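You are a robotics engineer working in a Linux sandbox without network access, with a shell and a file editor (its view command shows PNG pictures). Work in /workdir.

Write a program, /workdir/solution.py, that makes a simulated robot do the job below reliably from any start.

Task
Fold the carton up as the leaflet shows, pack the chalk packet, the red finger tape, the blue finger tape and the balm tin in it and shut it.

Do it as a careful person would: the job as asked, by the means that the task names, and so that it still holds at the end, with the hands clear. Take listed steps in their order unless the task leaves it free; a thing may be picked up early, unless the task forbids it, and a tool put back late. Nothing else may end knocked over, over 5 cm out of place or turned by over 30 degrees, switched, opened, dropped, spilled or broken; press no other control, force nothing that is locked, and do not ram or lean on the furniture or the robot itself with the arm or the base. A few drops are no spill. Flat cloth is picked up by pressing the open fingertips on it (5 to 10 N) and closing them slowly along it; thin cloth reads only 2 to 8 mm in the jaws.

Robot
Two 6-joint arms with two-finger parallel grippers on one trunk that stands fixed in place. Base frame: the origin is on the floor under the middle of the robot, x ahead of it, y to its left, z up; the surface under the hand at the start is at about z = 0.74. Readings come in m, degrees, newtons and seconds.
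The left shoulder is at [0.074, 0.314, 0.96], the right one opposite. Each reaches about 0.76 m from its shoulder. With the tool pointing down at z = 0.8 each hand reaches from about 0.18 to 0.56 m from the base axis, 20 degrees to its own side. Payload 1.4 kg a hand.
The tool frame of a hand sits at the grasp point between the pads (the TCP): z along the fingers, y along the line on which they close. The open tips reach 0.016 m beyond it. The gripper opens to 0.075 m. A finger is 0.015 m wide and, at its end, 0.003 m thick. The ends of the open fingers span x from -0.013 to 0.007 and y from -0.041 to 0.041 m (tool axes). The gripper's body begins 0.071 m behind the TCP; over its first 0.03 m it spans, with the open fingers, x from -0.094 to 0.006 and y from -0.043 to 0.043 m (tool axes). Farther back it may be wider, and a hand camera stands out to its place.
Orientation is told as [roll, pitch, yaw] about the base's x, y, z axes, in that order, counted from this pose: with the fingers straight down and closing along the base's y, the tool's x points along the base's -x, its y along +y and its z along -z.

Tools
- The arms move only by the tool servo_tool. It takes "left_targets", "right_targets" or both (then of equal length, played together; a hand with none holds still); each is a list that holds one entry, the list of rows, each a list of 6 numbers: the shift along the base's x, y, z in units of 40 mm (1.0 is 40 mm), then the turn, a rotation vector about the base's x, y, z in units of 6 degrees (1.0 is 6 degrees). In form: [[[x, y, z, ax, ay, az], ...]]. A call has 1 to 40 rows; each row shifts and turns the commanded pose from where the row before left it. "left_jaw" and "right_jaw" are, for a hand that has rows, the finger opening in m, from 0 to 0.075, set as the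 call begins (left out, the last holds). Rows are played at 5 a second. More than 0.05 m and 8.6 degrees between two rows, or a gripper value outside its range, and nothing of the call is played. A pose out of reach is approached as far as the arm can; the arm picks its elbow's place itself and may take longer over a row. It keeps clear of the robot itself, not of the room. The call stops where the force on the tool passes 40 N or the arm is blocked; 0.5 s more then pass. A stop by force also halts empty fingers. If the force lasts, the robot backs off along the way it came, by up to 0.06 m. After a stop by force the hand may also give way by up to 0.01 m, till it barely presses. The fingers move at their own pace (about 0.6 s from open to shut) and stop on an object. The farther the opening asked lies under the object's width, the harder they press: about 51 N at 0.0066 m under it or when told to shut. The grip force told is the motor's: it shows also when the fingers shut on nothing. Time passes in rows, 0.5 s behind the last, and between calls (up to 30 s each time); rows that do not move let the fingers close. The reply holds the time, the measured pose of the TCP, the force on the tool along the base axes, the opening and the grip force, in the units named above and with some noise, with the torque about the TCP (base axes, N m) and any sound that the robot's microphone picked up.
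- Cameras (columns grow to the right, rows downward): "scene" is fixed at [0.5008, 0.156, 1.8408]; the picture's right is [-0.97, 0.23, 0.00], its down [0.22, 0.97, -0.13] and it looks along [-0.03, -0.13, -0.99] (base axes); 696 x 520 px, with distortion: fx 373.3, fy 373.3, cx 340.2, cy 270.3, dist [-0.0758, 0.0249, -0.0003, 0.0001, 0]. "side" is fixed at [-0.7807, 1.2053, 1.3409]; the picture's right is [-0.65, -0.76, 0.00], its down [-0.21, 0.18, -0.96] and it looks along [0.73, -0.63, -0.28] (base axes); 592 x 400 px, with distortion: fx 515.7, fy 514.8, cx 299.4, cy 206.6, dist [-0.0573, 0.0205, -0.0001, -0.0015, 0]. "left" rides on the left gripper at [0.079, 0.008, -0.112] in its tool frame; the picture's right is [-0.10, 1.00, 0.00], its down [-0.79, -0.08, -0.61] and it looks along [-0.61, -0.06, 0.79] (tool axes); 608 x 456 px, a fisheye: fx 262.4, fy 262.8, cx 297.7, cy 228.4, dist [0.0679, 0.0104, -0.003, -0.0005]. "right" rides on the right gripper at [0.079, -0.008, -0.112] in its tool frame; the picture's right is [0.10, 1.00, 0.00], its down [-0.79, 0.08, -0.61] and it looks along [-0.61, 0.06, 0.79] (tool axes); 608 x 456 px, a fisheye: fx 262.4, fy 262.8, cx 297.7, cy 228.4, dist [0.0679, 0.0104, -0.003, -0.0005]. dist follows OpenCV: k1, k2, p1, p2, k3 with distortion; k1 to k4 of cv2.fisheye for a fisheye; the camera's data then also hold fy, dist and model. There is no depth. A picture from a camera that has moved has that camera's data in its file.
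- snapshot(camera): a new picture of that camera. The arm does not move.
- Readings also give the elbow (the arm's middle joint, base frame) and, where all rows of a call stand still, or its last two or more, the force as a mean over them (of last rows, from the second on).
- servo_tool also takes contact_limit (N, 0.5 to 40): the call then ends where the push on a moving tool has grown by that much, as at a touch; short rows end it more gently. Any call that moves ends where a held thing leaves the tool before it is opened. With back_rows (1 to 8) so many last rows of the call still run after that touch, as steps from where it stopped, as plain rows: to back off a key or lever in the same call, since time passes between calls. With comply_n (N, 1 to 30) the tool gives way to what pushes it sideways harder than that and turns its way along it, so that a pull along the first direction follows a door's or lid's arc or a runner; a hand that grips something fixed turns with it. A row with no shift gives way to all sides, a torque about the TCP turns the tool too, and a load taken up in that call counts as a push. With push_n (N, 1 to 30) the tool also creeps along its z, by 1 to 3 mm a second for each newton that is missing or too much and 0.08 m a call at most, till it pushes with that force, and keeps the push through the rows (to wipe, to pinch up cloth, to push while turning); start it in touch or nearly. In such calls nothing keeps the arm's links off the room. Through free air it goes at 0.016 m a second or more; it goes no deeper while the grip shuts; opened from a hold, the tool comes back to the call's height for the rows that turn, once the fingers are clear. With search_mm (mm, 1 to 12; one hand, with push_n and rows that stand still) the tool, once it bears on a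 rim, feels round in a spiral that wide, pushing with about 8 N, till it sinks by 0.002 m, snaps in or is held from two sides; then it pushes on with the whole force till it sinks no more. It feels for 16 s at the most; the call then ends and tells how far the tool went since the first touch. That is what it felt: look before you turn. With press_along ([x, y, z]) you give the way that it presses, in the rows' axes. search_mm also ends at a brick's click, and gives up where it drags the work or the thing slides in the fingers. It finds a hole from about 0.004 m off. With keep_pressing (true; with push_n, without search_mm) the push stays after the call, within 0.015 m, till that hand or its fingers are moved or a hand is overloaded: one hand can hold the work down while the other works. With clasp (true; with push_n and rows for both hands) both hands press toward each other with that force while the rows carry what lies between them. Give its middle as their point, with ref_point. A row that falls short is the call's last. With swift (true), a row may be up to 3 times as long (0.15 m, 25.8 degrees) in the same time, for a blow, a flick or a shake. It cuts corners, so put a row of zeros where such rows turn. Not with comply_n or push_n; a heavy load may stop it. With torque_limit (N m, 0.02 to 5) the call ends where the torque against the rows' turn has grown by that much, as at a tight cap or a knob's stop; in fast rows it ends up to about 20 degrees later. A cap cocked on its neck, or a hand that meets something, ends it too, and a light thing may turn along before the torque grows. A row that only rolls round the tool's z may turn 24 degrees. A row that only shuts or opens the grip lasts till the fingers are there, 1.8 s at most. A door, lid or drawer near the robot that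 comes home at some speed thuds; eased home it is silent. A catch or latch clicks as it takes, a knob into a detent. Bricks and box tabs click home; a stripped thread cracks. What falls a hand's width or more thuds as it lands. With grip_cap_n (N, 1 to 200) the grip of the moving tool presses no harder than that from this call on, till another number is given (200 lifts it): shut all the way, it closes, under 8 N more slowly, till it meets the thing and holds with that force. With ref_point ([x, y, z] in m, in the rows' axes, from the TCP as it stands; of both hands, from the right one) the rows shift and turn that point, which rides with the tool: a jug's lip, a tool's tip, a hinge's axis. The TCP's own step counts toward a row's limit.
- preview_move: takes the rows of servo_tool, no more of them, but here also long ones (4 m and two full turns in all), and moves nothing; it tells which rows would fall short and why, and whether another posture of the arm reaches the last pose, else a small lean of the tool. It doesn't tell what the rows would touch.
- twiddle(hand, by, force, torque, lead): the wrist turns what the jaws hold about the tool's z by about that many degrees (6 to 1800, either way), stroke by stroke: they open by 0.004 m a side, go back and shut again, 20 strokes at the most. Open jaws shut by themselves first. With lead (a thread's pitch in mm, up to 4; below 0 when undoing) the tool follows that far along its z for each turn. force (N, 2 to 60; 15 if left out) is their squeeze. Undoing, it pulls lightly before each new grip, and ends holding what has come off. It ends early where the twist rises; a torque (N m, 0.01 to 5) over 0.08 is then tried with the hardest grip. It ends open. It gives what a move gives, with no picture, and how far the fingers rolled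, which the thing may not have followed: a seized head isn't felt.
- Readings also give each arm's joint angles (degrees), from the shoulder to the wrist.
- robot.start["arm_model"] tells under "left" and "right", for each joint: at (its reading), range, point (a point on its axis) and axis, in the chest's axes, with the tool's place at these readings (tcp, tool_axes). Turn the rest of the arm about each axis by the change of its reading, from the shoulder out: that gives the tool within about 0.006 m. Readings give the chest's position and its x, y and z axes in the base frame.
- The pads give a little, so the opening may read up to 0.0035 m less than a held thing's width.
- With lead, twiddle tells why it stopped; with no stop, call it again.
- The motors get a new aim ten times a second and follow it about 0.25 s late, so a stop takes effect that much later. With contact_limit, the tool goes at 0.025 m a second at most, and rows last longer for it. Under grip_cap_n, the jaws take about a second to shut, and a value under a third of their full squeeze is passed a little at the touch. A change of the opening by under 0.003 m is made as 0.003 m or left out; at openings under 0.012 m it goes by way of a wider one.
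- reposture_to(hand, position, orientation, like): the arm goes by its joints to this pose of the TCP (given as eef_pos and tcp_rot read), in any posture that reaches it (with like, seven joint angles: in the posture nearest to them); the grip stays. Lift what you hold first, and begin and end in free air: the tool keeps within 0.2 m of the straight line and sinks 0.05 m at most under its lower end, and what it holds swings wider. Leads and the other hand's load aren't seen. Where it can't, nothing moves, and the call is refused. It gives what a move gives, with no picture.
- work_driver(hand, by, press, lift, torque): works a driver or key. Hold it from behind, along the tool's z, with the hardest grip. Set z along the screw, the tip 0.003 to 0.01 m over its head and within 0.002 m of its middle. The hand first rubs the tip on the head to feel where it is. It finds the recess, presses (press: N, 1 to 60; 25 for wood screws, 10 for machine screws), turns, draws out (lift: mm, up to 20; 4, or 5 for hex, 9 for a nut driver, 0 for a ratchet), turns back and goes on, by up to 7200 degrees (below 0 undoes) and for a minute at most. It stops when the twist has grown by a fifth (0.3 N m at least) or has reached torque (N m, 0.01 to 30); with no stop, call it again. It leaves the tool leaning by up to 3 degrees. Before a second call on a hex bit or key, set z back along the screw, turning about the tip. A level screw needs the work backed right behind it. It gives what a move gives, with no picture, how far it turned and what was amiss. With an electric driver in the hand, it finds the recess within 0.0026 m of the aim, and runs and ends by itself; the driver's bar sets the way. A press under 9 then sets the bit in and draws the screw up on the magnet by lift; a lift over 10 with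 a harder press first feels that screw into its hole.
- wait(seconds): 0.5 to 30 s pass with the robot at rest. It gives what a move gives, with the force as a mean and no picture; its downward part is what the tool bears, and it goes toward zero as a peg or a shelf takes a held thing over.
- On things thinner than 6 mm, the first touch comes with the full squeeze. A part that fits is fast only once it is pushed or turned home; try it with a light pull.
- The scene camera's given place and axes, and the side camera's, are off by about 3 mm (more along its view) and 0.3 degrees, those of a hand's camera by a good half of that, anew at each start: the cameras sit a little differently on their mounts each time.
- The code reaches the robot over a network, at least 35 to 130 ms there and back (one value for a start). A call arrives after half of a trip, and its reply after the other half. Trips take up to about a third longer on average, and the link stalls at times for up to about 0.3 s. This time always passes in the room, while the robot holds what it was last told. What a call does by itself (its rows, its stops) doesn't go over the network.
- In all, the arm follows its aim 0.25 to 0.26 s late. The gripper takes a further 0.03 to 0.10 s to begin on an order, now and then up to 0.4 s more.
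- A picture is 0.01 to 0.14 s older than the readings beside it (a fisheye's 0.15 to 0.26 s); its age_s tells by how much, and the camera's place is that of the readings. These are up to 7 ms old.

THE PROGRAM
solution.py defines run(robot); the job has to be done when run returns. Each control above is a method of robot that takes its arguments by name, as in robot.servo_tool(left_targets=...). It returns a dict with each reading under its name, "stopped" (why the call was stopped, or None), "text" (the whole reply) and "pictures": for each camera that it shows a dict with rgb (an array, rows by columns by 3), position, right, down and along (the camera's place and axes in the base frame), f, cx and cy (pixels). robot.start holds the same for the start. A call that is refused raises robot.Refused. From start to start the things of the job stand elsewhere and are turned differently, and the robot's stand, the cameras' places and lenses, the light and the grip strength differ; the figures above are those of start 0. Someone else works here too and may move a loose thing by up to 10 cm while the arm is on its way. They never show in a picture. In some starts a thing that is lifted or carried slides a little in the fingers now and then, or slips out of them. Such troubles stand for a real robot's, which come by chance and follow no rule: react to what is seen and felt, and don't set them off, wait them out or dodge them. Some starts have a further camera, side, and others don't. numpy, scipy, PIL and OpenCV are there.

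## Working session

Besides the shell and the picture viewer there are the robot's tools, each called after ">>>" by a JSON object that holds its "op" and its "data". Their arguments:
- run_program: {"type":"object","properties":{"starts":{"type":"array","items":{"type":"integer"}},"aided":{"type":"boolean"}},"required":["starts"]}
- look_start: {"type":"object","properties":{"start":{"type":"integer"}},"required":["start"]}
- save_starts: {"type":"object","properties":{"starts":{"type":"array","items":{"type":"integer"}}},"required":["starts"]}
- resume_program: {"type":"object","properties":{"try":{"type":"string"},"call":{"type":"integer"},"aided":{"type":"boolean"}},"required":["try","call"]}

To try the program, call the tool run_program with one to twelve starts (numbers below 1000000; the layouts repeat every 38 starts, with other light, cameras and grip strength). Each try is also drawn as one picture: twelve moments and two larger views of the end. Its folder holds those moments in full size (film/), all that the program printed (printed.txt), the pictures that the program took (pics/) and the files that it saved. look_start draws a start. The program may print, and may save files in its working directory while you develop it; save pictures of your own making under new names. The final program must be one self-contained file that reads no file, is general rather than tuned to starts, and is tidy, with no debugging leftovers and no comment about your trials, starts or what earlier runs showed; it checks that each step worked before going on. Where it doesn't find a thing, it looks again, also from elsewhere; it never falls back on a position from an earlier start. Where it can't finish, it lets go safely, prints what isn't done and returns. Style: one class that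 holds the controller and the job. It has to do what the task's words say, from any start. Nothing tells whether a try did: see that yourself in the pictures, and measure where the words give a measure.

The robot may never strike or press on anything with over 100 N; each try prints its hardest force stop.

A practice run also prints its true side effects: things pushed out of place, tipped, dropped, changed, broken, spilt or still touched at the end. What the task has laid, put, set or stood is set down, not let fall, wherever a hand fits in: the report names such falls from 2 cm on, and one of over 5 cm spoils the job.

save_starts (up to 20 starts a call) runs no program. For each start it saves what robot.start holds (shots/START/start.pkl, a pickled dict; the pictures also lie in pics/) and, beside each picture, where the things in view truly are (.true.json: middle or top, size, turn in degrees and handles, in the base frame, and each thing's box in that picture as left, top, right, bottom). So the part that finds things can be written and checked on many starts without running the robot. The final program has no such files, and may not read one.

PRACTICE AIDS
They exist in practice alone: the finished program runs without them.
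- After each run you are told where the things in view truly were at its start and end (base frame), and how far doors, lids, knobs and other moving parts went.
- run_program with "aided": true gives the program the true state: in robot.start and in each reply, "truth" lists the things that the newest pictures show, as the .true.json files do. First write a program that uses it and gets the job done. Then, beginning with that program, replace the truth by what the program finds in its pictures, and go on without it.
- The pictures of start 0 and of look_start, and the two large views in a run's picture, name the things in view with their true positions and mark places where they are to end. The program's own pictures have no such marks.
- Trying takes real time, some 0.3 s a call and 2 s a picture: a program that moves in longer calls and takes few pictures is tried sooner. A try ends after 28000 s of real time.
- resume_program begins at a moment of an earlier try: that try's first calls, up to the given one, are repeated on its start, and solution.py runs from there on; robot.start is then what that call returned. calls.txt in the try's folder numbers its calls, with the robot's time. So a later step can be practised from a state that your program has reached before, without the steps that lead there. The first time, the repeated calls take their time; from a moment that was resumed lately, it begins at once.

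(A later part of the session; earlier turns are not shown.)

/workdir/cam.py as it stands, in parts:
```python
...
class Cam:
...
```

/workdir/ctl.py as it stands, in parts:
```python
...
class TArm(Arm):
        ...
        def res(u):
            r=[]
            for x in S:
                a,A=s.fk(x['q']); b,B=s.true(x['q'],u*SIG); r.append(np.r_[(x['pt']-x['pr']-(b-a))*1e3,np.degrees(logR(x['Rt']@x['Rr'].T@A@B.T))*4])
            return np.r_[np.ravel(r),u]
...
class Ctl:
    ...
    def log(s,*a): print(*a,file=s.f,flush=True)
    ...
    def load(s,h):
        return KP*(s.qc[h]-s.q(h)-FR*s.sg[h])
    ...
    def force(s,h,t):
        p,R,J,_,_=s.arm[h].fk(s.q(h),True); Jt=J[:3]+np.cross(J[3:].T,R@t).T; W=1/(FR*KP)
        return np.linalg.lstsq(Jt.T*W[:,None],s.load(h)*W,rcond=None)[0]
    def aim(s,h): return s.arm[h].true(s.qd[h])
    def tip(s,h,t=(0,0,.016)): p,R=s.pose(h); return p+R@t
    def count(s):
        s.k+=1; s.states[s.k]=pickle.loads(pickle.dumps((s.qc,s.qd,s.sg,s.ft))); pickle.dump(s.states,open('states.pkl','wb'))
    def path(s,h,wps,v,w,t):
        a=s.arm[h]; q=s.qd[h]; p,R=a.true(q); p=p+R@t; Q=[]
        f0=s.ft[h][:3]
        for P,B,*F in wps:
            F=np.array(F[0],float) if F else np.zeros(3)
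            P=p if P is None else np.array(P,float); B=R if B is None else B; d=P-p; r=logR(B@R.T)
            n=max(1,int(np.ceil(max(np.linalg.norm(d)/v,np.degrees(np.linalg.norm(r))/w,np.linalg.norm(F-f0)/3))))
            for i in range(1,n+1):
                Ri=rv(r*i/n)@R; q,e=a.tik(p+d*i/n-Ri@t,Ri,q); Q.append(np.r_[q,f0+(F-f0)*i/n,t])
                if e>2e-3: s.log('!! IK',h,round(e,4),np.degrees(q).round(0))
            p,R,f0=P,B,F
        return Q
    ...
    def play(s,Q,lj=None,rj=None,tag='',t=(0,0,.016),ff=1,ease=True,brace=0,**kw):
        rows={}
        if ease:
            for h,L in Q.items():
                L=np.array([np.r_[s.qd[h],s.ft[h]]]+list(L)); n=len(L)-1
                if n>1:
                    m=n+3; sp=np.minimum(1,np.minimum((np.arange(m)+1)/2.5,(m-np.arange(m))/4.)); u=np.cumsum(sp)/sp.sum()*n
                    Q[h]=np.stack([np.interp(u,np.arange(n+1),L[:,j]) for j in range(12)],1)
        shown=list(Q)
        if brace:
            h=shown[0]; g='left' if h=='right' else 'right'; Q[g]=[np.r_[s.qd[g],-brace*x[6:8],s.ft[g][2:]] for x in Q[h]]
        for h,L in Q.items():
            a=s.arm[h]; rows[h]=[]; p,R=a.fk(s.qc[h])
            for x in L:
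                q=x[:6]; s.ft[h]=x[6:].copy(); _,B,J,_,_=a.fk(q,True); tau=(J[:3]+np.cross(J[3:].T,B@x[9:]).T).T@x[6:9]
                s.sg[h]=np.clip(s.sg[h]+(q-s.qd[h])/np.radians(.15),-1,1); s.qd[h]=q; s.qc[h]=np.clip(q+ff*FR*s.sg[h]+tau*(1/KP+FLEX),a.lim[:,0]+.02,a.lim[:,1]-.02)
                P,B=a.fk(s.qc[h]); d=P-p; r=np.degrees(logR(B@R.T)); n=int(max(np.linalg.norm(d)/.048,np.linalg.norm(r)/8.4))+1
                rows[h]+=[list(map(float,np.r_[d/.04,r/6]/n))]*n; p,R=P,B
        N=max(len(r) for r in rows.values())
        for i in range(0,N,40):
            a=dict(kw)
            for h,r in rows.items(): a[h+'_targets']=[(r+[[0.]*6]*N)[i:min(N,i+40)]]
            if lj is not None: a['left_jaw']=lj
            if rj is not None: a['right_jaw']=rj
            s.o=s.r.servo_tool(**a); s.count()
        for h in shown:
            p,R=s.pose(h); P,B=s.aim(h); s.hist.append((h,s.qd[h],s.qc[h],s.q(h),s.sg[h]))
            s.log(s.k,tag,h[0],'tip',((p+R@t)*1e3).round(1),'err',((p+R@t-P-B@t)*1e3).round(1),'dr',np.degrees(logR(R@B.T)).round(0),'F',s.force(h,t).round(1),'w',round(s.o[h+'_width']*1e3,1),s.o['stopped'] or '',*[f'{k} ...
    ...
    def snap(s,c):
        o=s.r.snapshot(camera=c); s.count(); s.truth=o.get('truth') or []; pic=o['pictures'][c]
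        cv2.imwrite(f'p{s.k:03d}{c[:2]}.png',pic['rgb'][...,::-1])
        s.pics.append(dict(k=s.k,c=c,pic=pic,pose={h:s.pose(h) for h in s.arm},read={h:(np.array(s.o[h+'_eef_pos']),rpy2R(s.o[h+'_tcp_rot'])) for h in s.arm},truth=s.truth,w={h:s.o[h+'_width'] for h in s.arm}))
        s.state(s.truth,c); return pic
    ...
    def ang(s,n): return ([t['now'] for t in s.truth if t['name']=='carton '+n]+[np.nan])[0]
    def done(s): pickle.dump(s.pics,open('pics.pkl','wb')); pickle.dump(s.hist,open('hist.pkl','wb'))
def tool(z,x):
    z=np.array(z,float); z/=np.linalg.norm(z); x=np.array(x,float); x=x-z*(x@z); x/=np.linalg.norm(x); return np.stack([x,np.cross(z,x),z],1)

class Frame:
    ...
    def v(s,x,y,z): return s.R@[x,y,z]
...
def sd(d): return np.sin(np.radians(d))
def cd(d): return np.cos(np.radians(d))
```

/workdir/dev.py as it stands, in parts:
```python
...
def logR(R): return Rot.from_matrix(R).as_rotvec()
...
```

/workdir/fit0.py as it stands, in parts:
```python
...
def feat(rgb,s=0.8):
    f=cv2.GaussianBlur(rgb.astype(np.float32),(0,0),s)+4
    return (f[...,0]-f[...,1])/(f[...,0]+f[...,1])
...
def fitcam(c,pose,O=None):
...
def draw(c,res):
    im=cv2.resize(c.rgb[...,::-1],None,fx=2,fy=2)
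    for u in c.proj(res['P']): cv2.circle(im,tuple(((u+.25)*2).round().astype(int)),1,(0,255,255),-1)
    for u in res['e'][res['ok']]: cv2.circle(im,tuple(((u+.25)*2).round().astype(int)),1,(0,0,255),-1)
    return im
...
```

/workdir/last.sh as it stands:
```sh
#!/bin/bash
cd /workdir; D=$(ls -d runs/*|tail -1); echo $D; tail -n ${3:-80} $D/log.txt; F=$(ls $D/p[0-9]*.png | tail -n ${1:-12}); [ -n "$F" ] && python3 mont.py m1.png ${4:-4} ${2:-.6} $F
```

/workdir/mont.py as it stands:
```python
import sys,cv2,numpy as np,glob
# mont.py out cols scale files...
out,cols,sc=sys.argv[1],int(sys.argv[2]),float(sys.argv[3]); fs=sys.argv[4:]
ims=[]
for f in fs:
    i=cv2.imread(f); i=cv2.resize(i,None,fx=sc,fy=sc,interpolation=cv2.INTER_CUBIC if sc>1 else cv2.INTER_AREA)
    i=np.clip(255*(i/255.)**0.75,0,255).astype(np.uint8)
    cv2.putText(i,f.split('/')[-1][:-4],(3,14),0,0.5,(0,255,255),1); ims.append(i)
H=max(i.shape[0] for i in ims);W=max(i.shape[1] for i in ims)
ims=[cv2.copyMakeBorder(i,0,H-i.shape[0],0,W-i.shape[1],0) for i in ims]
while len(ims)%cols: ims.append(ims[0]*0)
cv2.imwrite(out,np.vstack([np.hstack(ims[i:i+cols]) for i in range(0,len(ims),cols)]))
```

>>> {"op": "run_program", "data": {"starts": [23], "aided": true}}

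```text
start 23: the program ran to its end; ended at 46 s after 24 calls; force stops 0; side effects: kit box is still touched; picture: runs/019_start23/film.png
truly, at the start (base frame, m): carton middle [0.348, 0.058, 0.741], turned -174.0 degrees; chalk packet middle [0.317, 0.348, 0.752], turned -179.0 degrees; carton inside top [0.348, 0.057, 0.743], turned -174.0 degrees; finger tape middle [0.357, 0.425, 0.75], turned -7.0 degrees; finger tape middle [0.62, -0.343, 0.75], turned 4.0 degrees; balm tin middle [0.534, -0.228, 0.75], turned 34.0 degrees; carton inner wall middle [0.332, 0.219, 0.741], turned to -0.0 degrees (shut 90.0, open 0.0); carton wall top middle [0.335, 0.192, 0.741], turned to -0.0 degrees (shut 90.0, open 0.0); carton front wall middle [0.338, 0.164, 0.741], turned to -0.0 degrees (shut 90.0, open 0.0); carton left front ear middle [0.458, 0.177, 0.741], turned to -0.0 degrees (shut 90.0, open 0.0); carton right back ear middle [0.238, -0.059, 0.741], turned to 0.0 degrees (shut 90.0, open 0.0); carton right front ear middle [0.217, 0.153, 0.741], turned to -0.0 degrees (shut 90.0, open 0.0); carton right lid wing middle [0.259, -0.162, 0.741], turned to 0.0 degrees (shut 90.0, open 0.0); carton back wall middle [0.359, -0.047, 0.741], turned to -0.0 degrees (shut 90.0, open 0.0); carton right side middle [0.228, 0.046, 0.741], turned to 0.0 degrees (shut 90.0, open 0.0); carton lid middle [0.369, -0.148, 0.741], turned to 0.0 degrees (shut 90.0, open 0.0)
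truly, at the end (base frame, m): carton middle [0.346, 0.059, 0.741], turned -174.0 degrees; chalk packet middle [0.317, 0.348, 0.752], turned -179.0 degrees; carton inside top [0.347, 0.057, 0.743], turned -174.0 degrees; finger tape middle [0.357, 0.425, 0.75], turned -7.0 degrees; finger tape middle [0.62, -0.343, 0.75], turned 4.0 degrees; balm tin middle [0.534, -0.228, 0.75], turned 34.0 degrees; carton back wall middle [0.358, -0.047, 0.742], turned to 0.0 degrees (shut 90.0, open 0.0); carton left side middle [0.442, 0.07, 0.766], turned to 90.0 degrees (shut 90.0, open 0.0); carton left front ear middle [0.449, 0.172, 0.766], turned to -38.8 degrees (shut 90.0, open 0.0); carton right back ear middle [0.238, -0.06, 0.742], turned to 0.0 degrees (shut 90.0, open 0.0); carton left back ear middle [0.471, -0.027, 0.766], turned to -38.8 degrees (shut 90.0, open 0.0); carton lid middle [0.37, -0.147, 0.742], turned to -0.0 degrees (shut 90.0, open 0.0); carton right side middle [0.226, 0.045, 0.742], turned to 0.0 degrees (shut 90.0, open 0.0); carton front wall middle [0.334, 0.164, 0.742], turned to -0.0 degrees (shut 90.0, open 0.0); carton wall top middle [0.331, 0.192, 0.742], turned to -0.0 degrees (shut 90.0, open 0.0); carton right lid wing middle [0.26, -0.163, 0.742], turned to 0.0 degrees (shut 90.0, open 0.0)
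truly, parts that move: carton inner wall turns from 90 (shut) to 0 (open) degrees: -0 at the start, -0 to -0 on the way, -0 at the end; carton wall top turns from 90 (shut) to 0 (open) degrees: -0 at the start, -0 to -0 on the way, -0 at the end; carton front wall turns from 90 (shut) to 0 (open) degrees: -0 at the start, -0 to -0 on the way, -0 at the end; carton left front ear turns from 90 (shut) to 0 (open) degrees: -0 at the start, -77.9 to -0 on the way, -38.8 at the end; carton right back ear turns from 90 (shut) to 0 (open) degrees: 0 at the start, 0 to 0 on the way, 0 at the end; carton right front ear turns from 90 (shut) to 0 (open) degrees: -0 at the start, -0 to -0 on the way, -0 at the end; carton right lid wing turns from 90 (shut) to 0 (open) degrees: 0 at the start, 0 to 0 on the way, 0 at the end; carton back wall turns from 90 (shut) to 0 (open) degrees: -0 at the start, -0 to -0 on the way, 0 at the end
```

```bash
cd /workdir && ./last.sh 12 .6 90 4 | cut -c1-130
```

```text
runs/019_start23
1  l tip [441.1 119.5 861.2] err [-1.1  1.3  1.2] dr [-0.  0.  0.] F [ 0.2 -0.2 -0.9] w 74.9 
2  r tip [352.4 -10.6 785.9] err [-2.4 -4.  -4.1] dr [-1.  0. -0.] F [-0.   0.2  0.6] w 0.0 
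3  r tip [350.9 -10.3 744.5] err [-3.9 -3.7 -3.5] dr [-0.  1.  0.] F [ 0.   0.4 -0.2] w 0.0 
4  r tip [349.9  -8.  742.5] err [-4.9 -1.4 -0.5] dr [1. 1. 0.] F [ -0.9  -0.2 -27.2] w 0.0 
5  l tip [497.9  95.4 780. ] err [-1.8  1.4 -0.1] dr [-0.  1.  1.] F [ 0.3 -0.1 -0.1] w 74.9 
6  l tip [497.6  95.2 742.8] err [-2.2  1.2 -1.2] dr [-0.  0.  0.] F [-0.2  0.2  0.7] w 74.9 
7 bite l tip [497.6  90.5 743.1] err [ 6.7 -2.6  3.1] dr [-1. -2.  0.] F [-9.8 -0.4 -1.7] w 74.9 
8    left  ([0.348, 0.058, 0.741], -174.0, 0)
9 lift l tip [489.2  92.1 766.6] err [ 4.1 -0.4  3.5] dr [-1. -1.  0.] F [-11.5  -0.7   1.2] w 74.9 
10    left ls=29.7 ([0.347, 0.059, 0.741], -174.0, 0)
11 rel l tip [495.6  92.3 763.6] err [-11.3  -2.5   0.5] dr [-1.  2. -0.] F [ 1.4  0.6 -0.9] w 74.9 
12    left ls=9.7 ([0.347, 0.059, 0.741], -174.0, 0)
13  l tip [494.7  91.  740. ] err [-5.1 -3.1 -2. ] dr [-1.  1.  0.] F [0.4 0.8 0.6] w 74.9 
14 f60 l tip [463.4  86.9 778.3] err [-1.6 -3.5  6.3] dr [-1. -0.  0.] F [-5.2 -0.1 -0.4] w 74.9 
15    left ls=67.1 ([0.347, 0.059, 0.741], -174.0, 0)
16 f90 l tip [419.9  83.7 774.3] err [-24.8  -4.6  -5.3] dr [-1.  4. -0.] F [-5.1  0.7  1.1] w 74.9 
17    left ls=128.9 ([0.346, 0.059, 0.741], -174.0, 0)
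18 f130 l tip [410.1  84.6 771.6] err [-9.6 -1.1 -1. ] dr [-0.  2. -0.] F [-5.2  0.  -4.8] w 74.9 
19    left ls=140.9 lbe=-12.7 lfe=-12.7 ([0.346, 0.059, 0.741], -174.0, 0)
20 flat l tip [401.3  82.5 756.7] err [-3.2 -1.6  8.3] dr [ 0. -0.  0.] F [ -0.5  -0.4 -16. ] w 74.9 
21    left ls=161.0 lfe=-77.9 lbe=-77.8 ([0.346, 0.059, 0.741], -174.0, 0)
22 back l tip [461.1  90.3 808.5] err [-0.7  0.3 -1.5] dr [ 0.  0. -0.] F [ 0.1 -0.   0.3] w 74.9 
23    left ls=90.0 lfe=-38.8 lbe=-38.8 ([0.346, 0.059, 0.741], -174.0, 0)
24    scene ls=90.0 lfe=-38.8 lbe=-38.8 ([0.346, 0.059, 0.741], -174.0, 0)
```

```bash
cd /workdir
cat > prim.py <<'E'
from ctl import *
Z=np.array([0,0,1.])
def frame(c,cam='scene'):
    c.snap(cam); t=[t for t in c.truth if t['name']=='carton']
    if t: c.C=Frame(*t[0]['centre'][:2],t[0]['yaw'])
    return c.C
def hold(c,h,P,R,F=25):
    j={h[0]+'j':0}
    c.go(**{h:(P+.07*Z,R)},**j); c.go(**{h:(P+.008*Z,R)},v=.012); c.go(**{h:(P+.003*Z,R,[0,0,-F])},v=.004)
def up(c,h,z=.09):
    p,R=c.aim(h); p=p+R@[0,0,.016]; c.go(**{h:[(p,R),(np.r_[p[:2],.74+z],R)]})
def park(c,h):
    s=1 if h=='left' else -1; up(c,h,.12); c.go(**{h:([.33,.3*s,.88],R0)})
def drag(c,D,F=9):
    C=frame(c); pts={'left':(0,-.05),'right':(0,.2)}; R={'left':Rx(-10)@R0,'right':Rx(10)@R0}
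    c.go(**{h:(C(*pts[h],.06),R[h]) for h in pts},lj=0,rj=0); c.go(**{h:(C(*pts[h],.008),R[h]) for h in pts},v=.012)
    c.go(**{h:(C(*pts[h],.003),R[h],[0,0,-F]) for h in pts},v=.004)
    A={}
    for h in pts:
        P=D(*pts[h],.003); d=P-C(*pts[h],.003); f=d/np.linalg.norm(d)*F*.3-F*Z; A[h]=[(C(*pts[h],.003),R[h],f),(P,R[h],f),(P,R[h],-F*Z)]
    c.go(**A,v=.008,tag='drag'); c.go(**{h:[(D(*pts[h],.003),R[h]),(D(*pts[h],.08),R[h])] for h in pts})
def crease(c,h,H,u,r,cam,lean=0,k=.22,end=172,N=9,first=28,name='',tilt=7,shut=0):
    w=.075; e=np.cross(Z,u); e=e*np.sign(e@cam)
    def ori(t): return rv(np.cross(Z,e)*np.radians(lean))@tool(-u*sd(t)-Z*cd(t),e)
    R=ori(tilt)
    T=np.array([.005 if lean>=0 else -.006,np.sign(R[:,1]@u)*w/2,.016]); j={h[0]+'j':w}
    go=lambda x,**kw:c.go(**{h:x},t=T,**kw)
    rad=lambda a:u*cd(a)+Z*sd(a); tan=lambda a:-u*sd(a)+Z*cd(a)
    M=lambda a:k*min(1,a/12)
    go((H+u*(r+.009)+.07*Z,R),**j)
    go((H+u*(r+.009)+.004*Z,R),v=.012)
    go([(H+u*(r+.009),R,-6*Z),(H+u*(r+.003),R,-6*Z-u*3),(H+u*r,R,-6*Z-u*6),(H+u*r,R,-5*Z-u*N),(H+u*r,R,-2*Z-u*N)],v=.003,brace=.6,tag='bite')
    go([(H+rad(a)*r,R,-rad(a)*N+tan(a)*1.25*M(a)/r) for a in np.arange(4,first+.1,4)],v=.01,brace=.6,tag='lift'); c.snap(h)
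    go((H+rad(first)*r+u*.026,R),v=.01,brace=.6,tag='rel'); c.snap(h)
    if c.ang(name)<3: return False
    if shut:
        R=ori(shut); T[1]=-np.sign(T[1])*.002; tilt=shut-14; go((H+rad(first)*r+u*.026,R),**{h[0]+'j':0})
    go((H+u*(r+.012)+.003*Z,R),v=.012)
    L=[]
    for a in np.arange(8,end+.1,4):
        m=min(.007+a*.00006,.010); n=N*.7*np.clip((70-a)/40,0,1)
        P=H+rad(a)*r-m*Z-u*m*sd(tilt) if a<86-tilt else H+rad(a)*(r-m)-tan(a)*.0015+.0015*Z
        L.append((P,R,-rad(a)*n+tan(a)*M(a)/(r-(m if a>80 else 0))*(.85 if a>50 else 1)))
    go(L[:21],v=.01,brace=.6,tag='f90'); c.snap(h)
    go(L[21:]+([(L[-1][0],R,L[-1][2]*2)] if end>160 else []),v=.01,brace=.6,tag='flat'); c.snap(h)
    go([(H+rad(a)*(r-.008)-tan(a)*.003,R) for a in np.arange(end,85,-12)]+[(H+u*.012+Z*.07,R)],v=.015,brace=.6,tag='back'); c.snap(h)
    return True
def main(robot,stages,res=None,seed=23):
    c=Ctl(robot,seed,res and res[:2]); on=not res
    try:
        for f in stages:
            on=on or f.__name__==res[2]
            if on: c.log('#### stage',f.__name__,c.k); f(c)
        c.log('#### end',c.k)
    finally: c.done()
E
cat > stages.py <<'E'
from prim import *
HR=Rx(30)@R0; HL=Rx(-30)@R0
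def place(c):
    drag(c,Frame(.375,.09,180))
def sides(c):
    C=frame(c); c.go(left=(C(0,-.12,.12),Rz(-45)@R0))
    hold(c,'right',C(0.0,.065,0),HR); C=frame(c,'left')
    crease(c,'left',C(-.0965,-.02,0),C.v(-1,0,0),.0492,C.v(0,-1,0),15,name='left side',end=148)
    C=frame(c,'left'); up(c,'left')
    crease(c,'left',C(.0965,-.02,0),C.v(1,0,0),.0492,C.v(0,-1,0),15,name='right side',end=140)
    up(c,'left'); up(c,'right')
def wings(c):
    C=frame(c); c.go(right=(C(0,.3,.12),Rz(45)@R0),left=(C(0,.1,.12),HL))
    hold(c,'left',C(0.0,.15,0),HL); C=frame(c,'right')
    crease(c,'right',C(-.092,.228,0),C.v(-1,0,0),.0407,C.v(0,1,0),15,name='left lid wing',k=.2,first=32)
    C=frame(c,'right'); up(c,'right')
    crease(c,'right',C(.092,.228,0),C.v(1,0,0),.0407,C.v(0,1,0),15,name='right lid wing',k=.2,first=32)
    up(c,'right'); c.go(right=(C(0,.33,.1),R0)); up(c,'left',.02)
def flap(c):
    C=frame(c); hold(c,'left',C(0,.215,0),Rx(-35)@R0); C=frame(c,'right')
    crease(c,'right',C(0,.2835,0),C.v(0,1,0),.0415,C.v(1,0,0),0,name='lid flap',k=.25,N=10,first=32,shut=35)
    up(c,'right'); up(c,'left')
E
cat > solution.py <<'E'
import sys; sys.path.insert(0,'/workdir')
from stages import *
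def run(robot): main(robot,[place,sides,wings,flap])
E
```

```text
(no output)
```

>>> {"op": "run_program", "data": {"starts": [23], "aided": true}}

```text
start 23: the program ran to its end; ended at 153 s after 77 calls; force stops 0; side effects: none; picture: runs/020_start23/film.png
truly, at the start (base frame, m): carton middle [0.348, 0.058, 0.741], turned -174.0 degrees; chalk packet middle [0.317, 0.348, 0.752], turned -179.0 degrees; carton inside top [0.348, 0.057, 0.743], turned -174.0 degrees; finger tape middle [0.357, 0.425, 0.75], turned -7.0 degrees; finger tape middle [0.62, -0.343, 0.75], turned 4.0 degrees; balm tin middle [0.534, -0.228, 0.75], turned 34.0 degrees; carton inner wall middle [0.332, 0.219, 0.741], turned to -0.0 degrees (shut 90.0, open 0.0); carton wall top middle [0.335, 0.192, 0.741], turned to -0.0 degrees (shut 90.0, open 0.0); carton front wall middle [0.338, 0.164, 0.741], turned to -0.0 degrees (shut 90.0, open 0.0); carton left front ear middle [0.458, 0.177, 0.741], turned to -0.0 degrees (shut 90.0, open 0.0); carton right back ear middle [0.238, -0.059, 0.741], turned to 0.0 degrees (shut 90.0, open 0.0); carton right front ear middle [0.217, 0.153, 0.741], turned to -0.0 degrees (shut 90.0, open 0.0); carton right lid wing middle [0.259, -0.162, 0.741], turned to 0.0 degrees (shut 90.0, open 0.0); carton back wall middle [0.359, -0.047, 0.741], turned to -0.0 degrees (shut 90.0, open 0.0); carton right side middle [0.228, 0.046, 0.741], turned to 0.0 degrees (shut 90.0, open 0.0); carton lid middle [0.369, -0.148, 0.741], turned to 0.0 degrees (shut 90.0, open 0.0)
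truly, at the end (base frame, m): carton middle [0.331, 0.095, 0.742], turned -177.0 degrees; chalk packet middle [0.317, 0.348, 0.752], turned -179.0 degrees; carton inside top [0.331, 0.093, 0.743], turned -177.0 degrees; finger tape middle [0.357, 0.425, 0.75], turned -7.0 degrees; finger tape middle [0.62, -0.343, 0.75], turned 4.0 degrees; balm tin middle [0.534, -0.228, 0.75], turned 34.0 degrees; carton lid flap middle [0.347, -0.186, 0.762], turned to 96.9 degrees (shut 90.0, open 0.0); carton lid middle [0.343, -0.112, 0.741], turned to 0.0 degrees (shut 90.0, open 0.0); carton right lid wing middle [0.232, -0.121, 0.742], turned to 0.1 degrees (shut 90.0, open 0.0); carton left lid wing middle [0.453, -0.109, 0.742], turned to 0.1 degrees (shut 90.0, open 0.0); carton back wall middle [0.337, -0.011, 0.742], turned to -0.0 degrees (shut 90.0, open 0.0); carton right back ear middle [0.216, -0.017, 0.742], turned to 0.1 degrees (shut 90.0, open 0.0); carton left back ear middle [0.458, -0.004, 0.742], turned to 0.0 degrees (shut 90.0, open 0.0); carton right side middle [0.21, 0.088, 0.742], turned to 0.0 degrees (shut 90.0, open 0.0); carton left side middle [0.452, 0.101, 0.742], turned to 0.0 degrees (shut 90.0, open 0.0); carton front wall middle [0.325, 0.201, 0.742], turned to -0.0 degrees (shut 90.0, open 0.0)
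truly, parts that move: carton inner wall turns from 90 (shut) to 0 (open) degrees: -0 at the start, -0 to -0 on the way, -0 at the end; carton wall top turns from 90 (shut) to 0 (open) degrees: -0 at the start, -0 to -0 on the way, -0 at the end; carton front wall turns from 90 (shut) to 0 (open) degrees: -0 at the start, -0 to -0 on the way, -0 at the end; carton left front ear turns from 90 (shut) to 0 (open) degrees: -0 at the start, -0 to -0 on the way, 0 at the end; carton right back ear turns from 90 (shut) to 0 (open) degrees: 0 at the start, 0 to 0.1 on the way, 0.1 at the end; carton right front ear turns from 90 (shut) to 0 (open) degrees: -0 at the start, -0 to -0 on the way, 0 at the end; carton right lid wing turns from 90 (shut) to 0 (open) degrees: 0 at the start, -0.1 to 0.1 on the way, 0.1 at the end; carton back wall turns from 90 (shut) to 0 (open) degrees: -0 at the start, -0 to -0 on the way, -0 at the end
```

```bash
cd /workdir && ./last.sh 12 .6 200 4 | cut -c1-130 | grep -v '^[0-9]*  [lr] tip'
```

```text
runs/020_start23
#### stage place 0
1    scene  ([0.348, 0.058, 0.741], -174.0, 0)
5 drag l tip [356.7 133.  741.3] err [-18.3  -7.   -1.7] dr [-1.  4. -0.] F [ 2.   2.  -6.9] w 0.0 
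5 drag r tip [ 370.4 -124.   743.4] err [ -4.6 -14.    0.4] dr [-3.  2. -0.] F [  0.2   2.4 -11.3] w 0.0 
#### stage sides 6
7    scene  ([0.359, 0.074, 0.742], -176.0, 0)
12    left  ([0.359, 0.074, 0.741], -176.0, 0)
15 bite l tip [510.  102.3 743.3] err [ 7.  -1.8  3.3] dr [-1. -2.  0.] F [-10.1  -0.1  -1.5] w 74.9 
16 lift l tip [391.1 116.4 750.8] err [-106.1   12.7  -12.2] dr [ 4. 21.  2.] F [ 0.4 -0.2  1.5] w 74.6 
17    left  ([0.359, 0.074, 0.741], -176.0, 0)
18 rel l tip [513.4 104.4 764.3] err [-9.8 -1.2  1.2] dr [-1.  2.  0.] F [ 1.4  0.4 -1.2] w 74.6 
19    left  ([0.359, 0.075, 0.741], -176.0, 0)
20    left  ([0.359, 0.075, 0.741], -176.0, 0)
24 bite l tip [195.1  87.5 813.1] err [-17.2   2.7  73.1] dr [ 0.  1. -0.] F [ 17.6 -17.5 -71.3] w 74.6 
25 lift l tip [212.2  79.3 846.7] err [-5.8 -5.9 83.6] dr [-2. -3.  0.] F [ 22.3 -19.8 -68.6] w 74.6 
26    left  ([0.359, 0.075, 0.741], -176.0, 0)
27 rel l tip [193.3  83.9 837.8] err [ 1.2  0.5 74.7] dr [-1. -1.  1.] F [  6.4 -20.4 -73.6] w 74.6 
28    left  ([0.359, 0.075, 0.741], -176.0, 0)
#### stage wings 30
31    scene  ([0.36, 0.076, 0.741], -176.0, 0)
36    right  ([0.36, 0.077, 0.741], -176.0, 0)
39 bite r tip [ 518.7 -134.7  747. ] err [10.5  6.5  7. ] dr [ 5.  2. -1.] F [ -6.4  -1.2 -10.4] w 74.9 
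40 lift r tip [ 410.5 -157.7  747. ] err [-91.5 -16.1 -14.6] dr [-2. 24. -4.] F [-1.1 -1.2 -6.2] w 74.6 
41    right  ([0.372, 0.079, 0.741], 173.0, 0)
42 rel r tip [ 545.  -132.8  764.8] err [17.   7.   3.2] dr [ 5.  2. -0.] F [ 3.5 -0.6 -8.6] w 74.6 
43    right  ([0.372, 0.079, 0.741], 173.0, 0)
44    right  ([0.372, 0.079, 0.741], 173.0, 0)
48 bite r tip [ 221.  -133.3  742. ] err [ 8.5 -2.2  2. ] dr [2. 3. 1.] F [  8.7   2.6 -28.8] w 74.9 
49 lift r tip [ 319.9 -101.1  787.1] err [101.3  30.7  25.5] dr [  8. -17.  -0.] F [-7.4 -6.4 18. ] w 74.6 
50    right  ([0.356, 0.082, 0.741], 173.0, 0)
51 rel r tip [ 220.2 -123.3  758.8] err [27.3  5.4 -2.8] dr [ 4. -2.  0.] F [-3.6  0.4 -8.5] w 74.6 
52    right  ([0.356, 0.082, 0.741], 173.0, 0)
#### stage flap 55
56    scene  ([0.357, 0.081, 0.742], 173.0, 0)
60    right  ([0.357, 0.081, 0.742], 173.0, 0)
63 bite r tip [ 329.1 -243.5  738.7] err [11.8 -1.9 -1.3] dr [-1. -2. -1.] F [ 0.5 10.3 -2.6] w 74.9 
64 lift r tip [ 362.7 -163.   773.2] err [44.6 72.3 11.2] dr [15. -8. -0.] F [-1.5 -1.1  3.2] w 74.6 
65    right lf=5.4 ([0.339, 0.093, 0.742], 180.0, 0)
66 rel r tip [ 336.  -246.8  756.9] err [21.  14.4 -5.1] dr [ 3. -5. -1.] F [-2.4 -3.   4.8] w 74.6 
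67    right lf=5.4 ([0.339, 0.093, 0.742], 180.0, 0)
70 f90 r tip [ 336.  -183.7  774.1] err [13.9 19.3  1.2] dr [ 4. -3. -2.] F [-4.9 -3.6  4.6] w 0.0 
71    right lf=91.1 ([0.331, 0.099, 0.742], -177.0, 0)
72 flat r tip [ 343.9 -153.6  748.8] err [17.6 16.   1.4] dr [ 3. -4. -1.] F [-3.4 -6.6 -8.5] w 0.0 
73    right lf=172.0 ([0.331, 0.099, 0.742], -177.0, 0)
74 back r tip [ 343.2 -203.3  809.3] err [22.2  9.  -0.7] dr [ 2. -4. -2.] F [-5.3 -6.2  3.5] w 0.0 
75    right lf=97.0 ([0.331, 0.099, 0.742], -177.0, 0)
#### end 77
```

```bash
cd /workdir
sed -n 1,40p a4.py | head -40; cat > chk.py <<'E'
from fit0 import *
from dev import *
import sys
np.set_printoptions(precision=1,suppress=True)
run=sys.argv[1]; ks=list(map(int,sys.argv[2:])); o=[]
for x in pickle.load(open(f'runs/{run}/pics.pkl','rb')):
    if x['k'] not in ks: continue
    h=x['c']; c=Cam(x['pic']); pr,Rr=x['read'][h]; mp=Rr.T@(c.p-pr); mR=Rr.T@c.R
    pe,Re=x['pose'][h]; c.p=pe+Re@mp; c.R=Re@mR
    t=[t for t in x['truth'] if t['name']=='carton'][0]; pose=[*t['centre'][:2],np.radians(t['yaw'])]
    import fit0; 
    def co(c,p,rng=0,ang=0): F=feat(c.rgb); v=F[(c.rgb.sum(2)>120)]; c.mid=(np.percentile(v,8)+np.percentile(v,92))/2; return p
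    fit0.coarse=co
    r=fitcam(c,pose); Rt=c.R@mR.T; pt=c.p-Rt@mp; w=x['w'][h]/2
    print(x['k'],r['n'],round(r['rms'],2),'est',[(1e3*(pe+Re@[0,s*w,.016])) for s in(-1,1)],'fit',[(1e3*(pt+Rt@[0,s*w,.016])) for s in(-1,1)],np.degrees(logR(Rt@Re.T))); o.append(draw(c,r))
cv2.imwrite('m1.png',cv2.resize(np.hstack(o[:3]),None,fx=.5,fy=.5))
E
python3 chk.py 019_start23 8; python3 chk.py 017_start23 8; python3 chk.py 013_start23 8 14 19 30 41; python3 chk.py 015_start23 7 18; python3 chk.py 020_start23 12 19
```

```text
from kin import *
X=[];Y=[]
for s in(23,24):
    D=pickle.load(open(f'runs/004_start{s}/cal.pkl','rb')); arm=Arm(D['start'],'left')
    for L in D['log'][:22]:
        o=L['o']; q=qof(o,'left'); qc,e=arm.ik(*L['cmd'],q); p,R,J,_,_=arm.fk(q,True)
        if np.abs(qc-q).max()>.1: continue
        X.append(qc-q); Y.append(J.T@np.r_[o['left_wrist_force'],o['left_torque']])
X=np.array(X);Y=np.array(Y); print(len(X))
for j in range(6):
    k=np.polyfit(X[:,j],Y[:,j],1); print(j,k,np.std(Y[:,j]-np.polyval(k,X[:,j])),np.abs(Y[:,j]).max())
D=pickle.load(open(f'runs/004_start23/cal.pkl','rb'))
print(D['log'][23]['o']['text'][:200], D['log'][23]['o']['stopped'])
8 99 0.43 est [array([423.6,  80.3, 751.4]), array([498. ,  85.7, 744.5])] fit [array([419.3,  74.9, 744.6]), array([493.5,  80.6, 736. ])] [-0.   1.3  0.3]
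8 91 0.4 est [array([418.8, 101.2, 750.7]), array([493. , 107.3, 743. ])] fit [array([415.3, 102.5, 752.5]), array([489.4, 109.7, 743.7])] [1.4 0.9 0.6]
8 84 0.39 est [array([419.9, 111.2, 751.4]), array([494.3, 116.6, 744.3])] fit [array([414.4, 114. , 748.6]), array([488.6, 120.1, 739.7])] [0.2 1.4 0.6]
14 143 0.35 est [array([427.2, 110.3, 806.6]), array([501.3, 115.3, 796.9])] fit [array([425.6, 108. , 806.2]), array([499.8, 112.2, 796.3])] [-0.1  0.2 -0.7]
19 94 0.27 est [array([479.6, 115.4, 742.9]), array([479.6, 115.4, 742.9])] fit [array([476.4, 118.2, 742.4]), array([476.4, 118.2, 742.4])] [0.2 0.6 0.2]
30 120 0.36 est [array([481.7, 125.1, 741.3]), array([481.7, 125.1, 741.3])] fit [array([482.2, 126.3, 738.8]), array([482.2, 126.3, 738.8])] [-0.3 -0.3  0.2]
41 120 0.39 est [array([487.9, 125.7, 742.1]), array([487.9, 125.7, 742.1])] fit [array([487.8, 127.8, 737.5]), array([487.8, 127.8, 737.5])] [-0.3 -0.8 -0.4]
7 88 0.36 est [array([451.6, 132.4, 748.1]), array([443.2, 206.3, 739.2])] fit [array([452.8, 133.3, 747.5]), array([443.8, 207. , 738.2])] [-0.4  0.7  0.4]
18 88 0.36 est [array([452.3, 132. , 748.4]), array([443.8, 205.9, 739.2])] fit [array([452.9, 133. , 747.9]), array([443.4, 206.7, 738.5])] [-0.3  1.   0.7]
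12 257 0.25 est [array([344.4, 196.6, 859.2]), array([344.4, 196.6, 859.2])] fit [array([345.6, 196.8, 860.2]), array([345.6, 196.8, 860.2])] [-0.5 -0.3  0.2]
19 191 0.31 est [array([440. ,  96.7, 777.5]), array([513.6,  99.6, 765.7])] fit [array([436.5,  94.9, 776.5]), array([509.9,  97.3, 763.6])] [-0.3  0.8 -0.4]
```

```bash
cd /workdir && python3 - <<'E'
import cv2,numpy as np
o=[]
for f in['019_start23/p008le','019_start23/p010le','017_start23/p008le','017_start23/p010le','015_start23/p007le','015_start23/p024le']:
    i=cv2.imread(f'runs/{f}.png')[150:240,325:405]; i=cv2.resize(i,None,fx=5,fy=5,interpolation=cv2.INTER_CUBIC); i=(255*(i/255)**.6).astype(np.uint8); cv2.putText(i,f[:3]+f[-6:],(3,18),0,.6,(0,255,255),1); o.append(i)
cv2.imwrite('m1.png',np.vstack([np.hstack(o[:3]),np.hstack(o[3:])]))
E
```

```text
(no output)
```

View /workdir/m1.png

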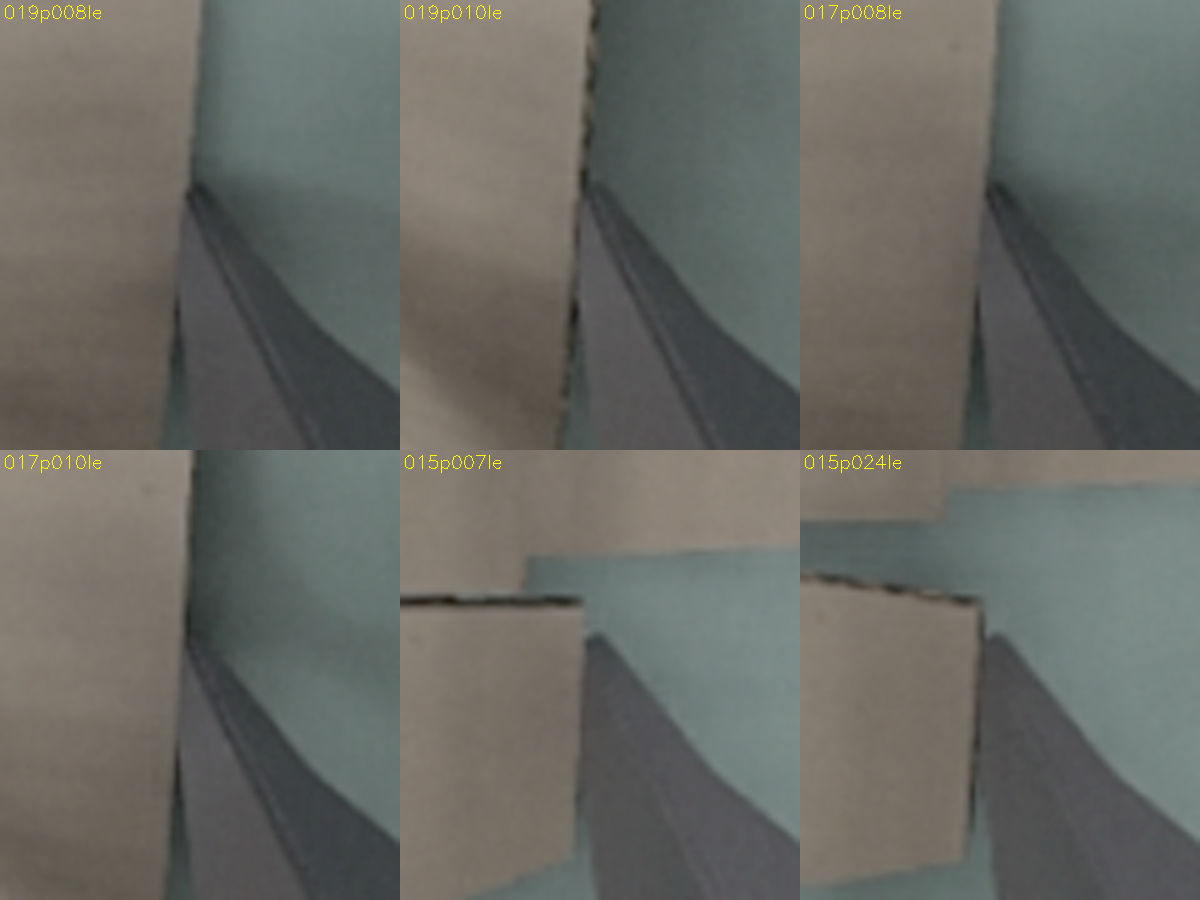

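```bash
cd /workdir && python3 - <<'E'
s=open('/workdir/ctl.py').read()
s=s.replace("            if lj is not None: a['left_jaw']=lj","            pv=s.r.preview_move(**{k:v for k,v in a.items() if 'targets' in k})['text']; s.count()\n            if 'would fall' in pv: s.log('!! SHORT',tag,pv[:300]); raise RuntimeError('short')\n            if lj is not None: a['left_jaw']=lj")
s=s.replace("if e>2e-3: s.log('!! IK',h,round(e,4),np.degrees(q).round(0))\n            p,R,f0","if e>2e-3: s.log('!! IK',h,round(e,4),np.degrees(q).round(0)); raise RuntimeError('ik')\n            p,R,f0")
open('/workdir/ctl.py','w').write(s)
E
cat > solution.py <<'E'
import sys; sys.path.insert(0,'/workdir')
from stages import *
def test(c):
    C=frame(c); c.go(left=(C(-.1,-.05,.12),R0))
    hold(c,'right',C(0.0,.065,0),HR); h='left'; r=.0492; w=.075
    for N,lean,tilt,D in((7,15,7,6),(9,15,7,6),(12,15,7,6),(7,3,7,6),(9,3,7,6),(9,15,7,12),(7,15,7,12),(9,15,13,6),(9,25,5,6),(6,10,10,12)):
        C=frame(c,'left'); H=C(-.0965,-.03,0); u=C.v(-1,0,0); e=C.v(0,-1,0)
        R=rv(np.cross(Z,e)*np.radians(lean))@tool(-u*sd(tilt)-Z*cd(tilt),e); T=np.array([.005,w/2,.016]); go=lambda x,**kw:c.go(**{h:x},t=T,**kw)
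        rad=lambda a:u*cd(a)+Z*sd(a); tan=lambda a:-u*sd(a)+Z*cd(a)
        go((H+u*(r+.012)+.03*Z,R)); go((H+u*(r+.009)+.004*Z,R),v=.012)
        go([(H+u*(r+.009),R,-5*Z),(H+u*(r+.003),R,-5*Z-u*3),(H+u*r,R,-5*Z-u*6),(H+u*r,R,-D*Z-u*N),(H+u*r,R,-2*Z-u*N)],v=.003,brace=.6)
        out=f'RES N={N} lean={lean} tilt={tilt} D={D} z0={c.tip(h,T)[2]*1e3-740:.1f}: '
        for a,f in((3,1),(6,2.5),(9,4),(11,5),(11,6),(11,7),(11,8)):
            go((H+rad(a)*r,R,-rad(a)*N+tan(a)*f),v=.01,brace=.6,ease=False); c.snap(h); ls=c.ang('left side'); F=c.force(h,T); p=c.tip(h,T)-H
            out+=f'| {ls:.1f} z{p[2]*1e3:.1f} n{-F@u:.1f} t{F[2]:.1f} '
            if ls>9 or p@u<r-.02: break
        c.log(out)
        go([(H+u*(r+.0)+.03*Z,R),(H+u*(r+.025)+.03*Z,R)] if ls<3 else [(H+rad(11)*r+u*.025,R)],brace=.6); c.snap(h)
def run(robot): main(robot,[test])
E
```

```text
(no output)
```

>>> {"op": "run_program", "data": {"starts": [23], "aided": true}}

```text
start 23: the program ran to its end; ended at 164 s after 286 calls; force stops 1, the hardest at 40 N; side effects: kit box back is still touched; kit box right side is still touched; picture: runs/021_start23/film.png
truly, at the start (base frame, m): carton middle [0.348, 0.058, 0.741], turned -174.0 degrees; chalk packet middle [0.317, 0.348, 0.752], turned -179.0 degrees; carton inside top [0.348, 0.057, 0.743], turned -174.0 degrees; finger tape middle [0.357, 0.425, 0.75], turned -7.0 degrees; finger tape middle [0.62, -0.343, 0.75], turned 4.0 degrees; balm tin middle [0.534, -0.228, 0.75], turned 34.0 degrees; carton inner wall middle [0.332, 0.219, 0.741], turned to -0.0 degrees (shut 90.0, open 0.0); carton wall top middle [0.335, 0.192, 0.741], turned to -0.0 degrees (shut 90.0, open 0.0); carton front wall middle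 [0.338, 0.164, 0.741], turned to -0.0 degrees (shut 90.0, open 0.0); carton left front ear middle [0.458, 0.177, 0.741], turned to -0.0 degrees (shut 90.0, open 0.0); carton right back ear middle [0.238, -0.059, 0.741], turned to 0.0 degrees (shut 90.0, open 0.0); carton right front ear middle [0.217, 0.153, 0.741], turned to -0.0 degrees (shut 90.0, open 0.0); carton right lid wing middle [0.259, -0.162, 0.741], turned to 0.0 degrees (shut 90.0, open 0.0); carton back wall middle [0.359, -0.047, 0.741], turned to -0.0 degrees (shut 90.0, open 0.0); carton right side middle [0.228, 0.046, 0.741], turned to 0.0 degrees (shut 90.0, open 0.0); carton lid middle [0.369, -0.148, 0.741], turned to 0.0 degrees (shut 90.0, open 0.0)
truly, at the end (base frame, m): carton middle [0.235, 0.042, 0.741], turned -154.0 degrees; chalk packet middle [0.317, 0.348, 0.752], turned -179.0 degrees; carton inside top [0.236, 0.041, 0.743], turned -154.0 degrees; finger tape middle [0.357, 0.425, 0.75], turned -7.0 degrees; finger tape middle [0.62, -0.343, 0.75], turned 4.0 degrees; balm tin middle [0.534, -0.228, 0.75], turned 34.0 degrees; carton back wall middle [0.282, -0.054, 0.741], turned to 0.0 degrees (shut 90.0, open 0.0); carton left back ear middle [0.39, 0.0, 0.742], turned to 0.1 degrees (shut 90.0, open 0.0); carton left side middle [0.344, 0.095, 0.742], turned to 0.0 degrees (shut 90.0, open 0.0); carton lid middle [0.325, -0.145, 0.741], turned to -0.0 degrees (shut 90.0, open 0.0); carton left front ear middle [0.298, 0.192, 0.742], turned to 0.7 degrees (shut 90.0, open 0.0); carton left lid wing middle [0.427, -0.099, 0.742], turned to 0.0 degrees (shut 90.0, open 0.0); carton right back ear middle [0.172, -0.106, 0.741], turned to 0.1 degrees (shut 90.0, open 0.0);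 carton right side middle [0.126, -0.011, 0.741], turned to -0.5 degrees (shut 90.0, open 0.0); carton right lid wing middle [0.227, -0.196, 0.742], turned to 0.0 degrees (shut 90.0, open 0.0); carton front wall middle [0.189, 0.138, 0.742], turned to 0.0 degrees (shut 90.0, open 0.0)
truly, parts that move: carton inner wall turns from 90 (shut) to 0 (open) degrees: -0 at the start, -0 to -0 on the way, 0 at the end; carton wall top turns from 90 (shut) to 0 (open) degrees: -0 at the start, -0 to -0 on the way, 0 at the end; carton front wall turns from 90 (shut) to 0 (open) degrees: -0 at the start, -0 to 0.3 on the way, 0 at the end; carton left front ear turns from 90 (shut) to 0 (open) degrees: -0 at the start, -0 to 0.7 on the way, 0.7 at the end; carton right back ear turns from 90 (shut) to 0 (open) degrees: 0 at the start, 0 to 0.1 on the way, 0.1 at the end; carton right front ear turns from 90 (shut) to 0 (open) degrees: -0 at the start, -0 to -0 on the way, -0 at the end; carton right lid wing turns from 90 (shut) to 0 (open) degrees: 0 at the start, 0 to 0 on the way, 0 at the end; carton back wall turns from 90 (shut) to 0 (open) degrees: -0 at the start, -0 to -0 on the way, 0 at the end
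```

```bash
cd /workdir && grep -A2 'RES\|!!' $(ls -d runs/*|tail -1)/log.txt | grep -v 'tip\|^--'
```

```text
RES N=7 lean=15 tilt=7 D=6 z0=2.7: | 1.2 z2.6 n7.9 t1.8 | 3.8 z5.3 n7.8 t2.6 | 6.6 z7.6 n7.9 t3.4 | 12.2 z12.4 n7.8 t2.9 
31    left  ([0.348, 0.058, 0.741], -174.0, 0)
RES N=9 lean=15 tilt=7 D=6 z0=3.0: | 2.3 z4.2 n9.6 t1.0 | 3.9 z5.9 n9.6 t2.1 | 6.5 z8.0 n9.9 t3.2 | 10.5 z11.2 n10.0 t3.2 
53    left  ([0.347, 0.058, 0.741], -174.0, 0)
RES N=12 lean=15 tilt=7 D=6 z0=2.4: | 0.0 z3.6 n13.0 t1.6 | 0.0 z4.1 n5.4 t-2.3 
69    left lfe=0.7 ([0.312, 0.057, 0.741], -174.0, 0)
RES N=7 lean=3 tilt=7 D=6 z0=8.2: | 0.3 z5.2 n17.2 t7.0 | 0.0 z1.3 n12.9 t7.2 | 0.0 z1.0 n13.1 t8.8 | 0.0 z3.9 n13.3 t9.0 | 0.0 z5.8 n13.1 t9.0 | 0.0 z7.1 n13.0 t9.1 | 0.0 z9.2 n12.9 t9.3 
100    left  ([0.276, 0.049, 0.741], -161.0, 0)
RES N=9 lean=3 tilt=7 D=6 z0=2.4: | 0.0 z1.6 n10.7 t-1.3 | 0.0 z3.1 n10.6 t-0.1 | 0.0 z5.0 n10.5 t-0.3 | 0.0 z6.2 n10.7 t0.3 | 0.0 z7.1 n10.7 t0.7 | 0.0 z9.0 n10.7 t1.0 | 0.0 z10.8 n10.7 t1.1 
131    left lfe=0.7 ([0.258, 0.049, 0.741], -159.0, 0)
RES N=9 lean=15 tilt=7 D=12 z0=2.9: | -0.0 z2.0 n13.0 t3.0 | -0.0 z1.6 n12.4 t4.2 | 0.0 z1.6 n12.0 t5.5 | 0.0 z2.3 n12.0 t6.4 | 0.0 z4.2 n11.9 t6.7 | 0.0 z6.2 n11.9 t6.7 | 0.0 z6.4 n11.9 t7.3 
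162    left lfe=0.7 ([0.236, 0.04, 0.742], -155.0, 0)
RES N=7 lean=15 tilt=7 D=12 z0=15.2: | -0.0 z7.6 n12.6 t-2.4 | 0.0 z4.8 n12.4 t1.6 | 0.0 z7.0 n12.7 t2.7 | 0.0 z7.3 n12.8 t3.5 | 0.0 z7.9 n12.9 t4.2 | 0.0 z10.2 n12.9 t4.3 | 0.0 z10.3 n13.0 t5.0 
193    left lfe=0.7 ([0.236, 0.04, 0.741], -155.0, 0)
RES N=9 lean=15 tilt=13 D=6 z0=2.9: | 0.0 z2.0 n12.1 t3.6 | 0.0 z1.5 n11.2 t5.5 | 0.3 z4.2 n11.1 t6.0 | 0.3 z8.8 n10.9 t4.9 | 0.3 z10.0 n10.6 t5.3 | 0.3 z12.1 n10.7 t5.0 | 0.3 z13.0 n10.7 t5.5 
224    left ls=0.3 lfe=0.7 ([0.236, 0.042, 0.741], -154.0, 0)
RES N=9 lean=25 tilt=5 D=6 z0=14.7: | -0.0 z11.4 n17.6 t9.4 | 0.0 z9.5 n17.5 t12.8 | 0.0 z6.6 n17.2 t17.5 | 0.0 z4.5 n16.9 t20.0 | 0.0 z3.4 n16.2 t20.4 | 0.0 z5.1 n16.2 t20.5 | 0.0 z5.9 n16.4 t21.9 
255    left lfe=0.7 rs=-0.5 ([0.236, 0.042, 0.741], -154.0, 0)
RES N=6 lean=10 tilt=10 D=12 z0=4.3: | 0.0 z2.1 n11.4 t-2.7 | 0.0 z3.4 n11.4 t-1.7 | 0.0 z6.2 n11.6 t-1.6 | 0.0 z10.4 n11.6 t-1.3 | 0.0 z12.9 n11.5 t-1.9 | 0.0 z13.5 n11.7 t-1.4 | 0.0 z15.5 n11.4 t-2.2 
286    left lfe=0.7 rs=-0.5 ([0.235, 0.042, 0.741], -154.0, 0)
```

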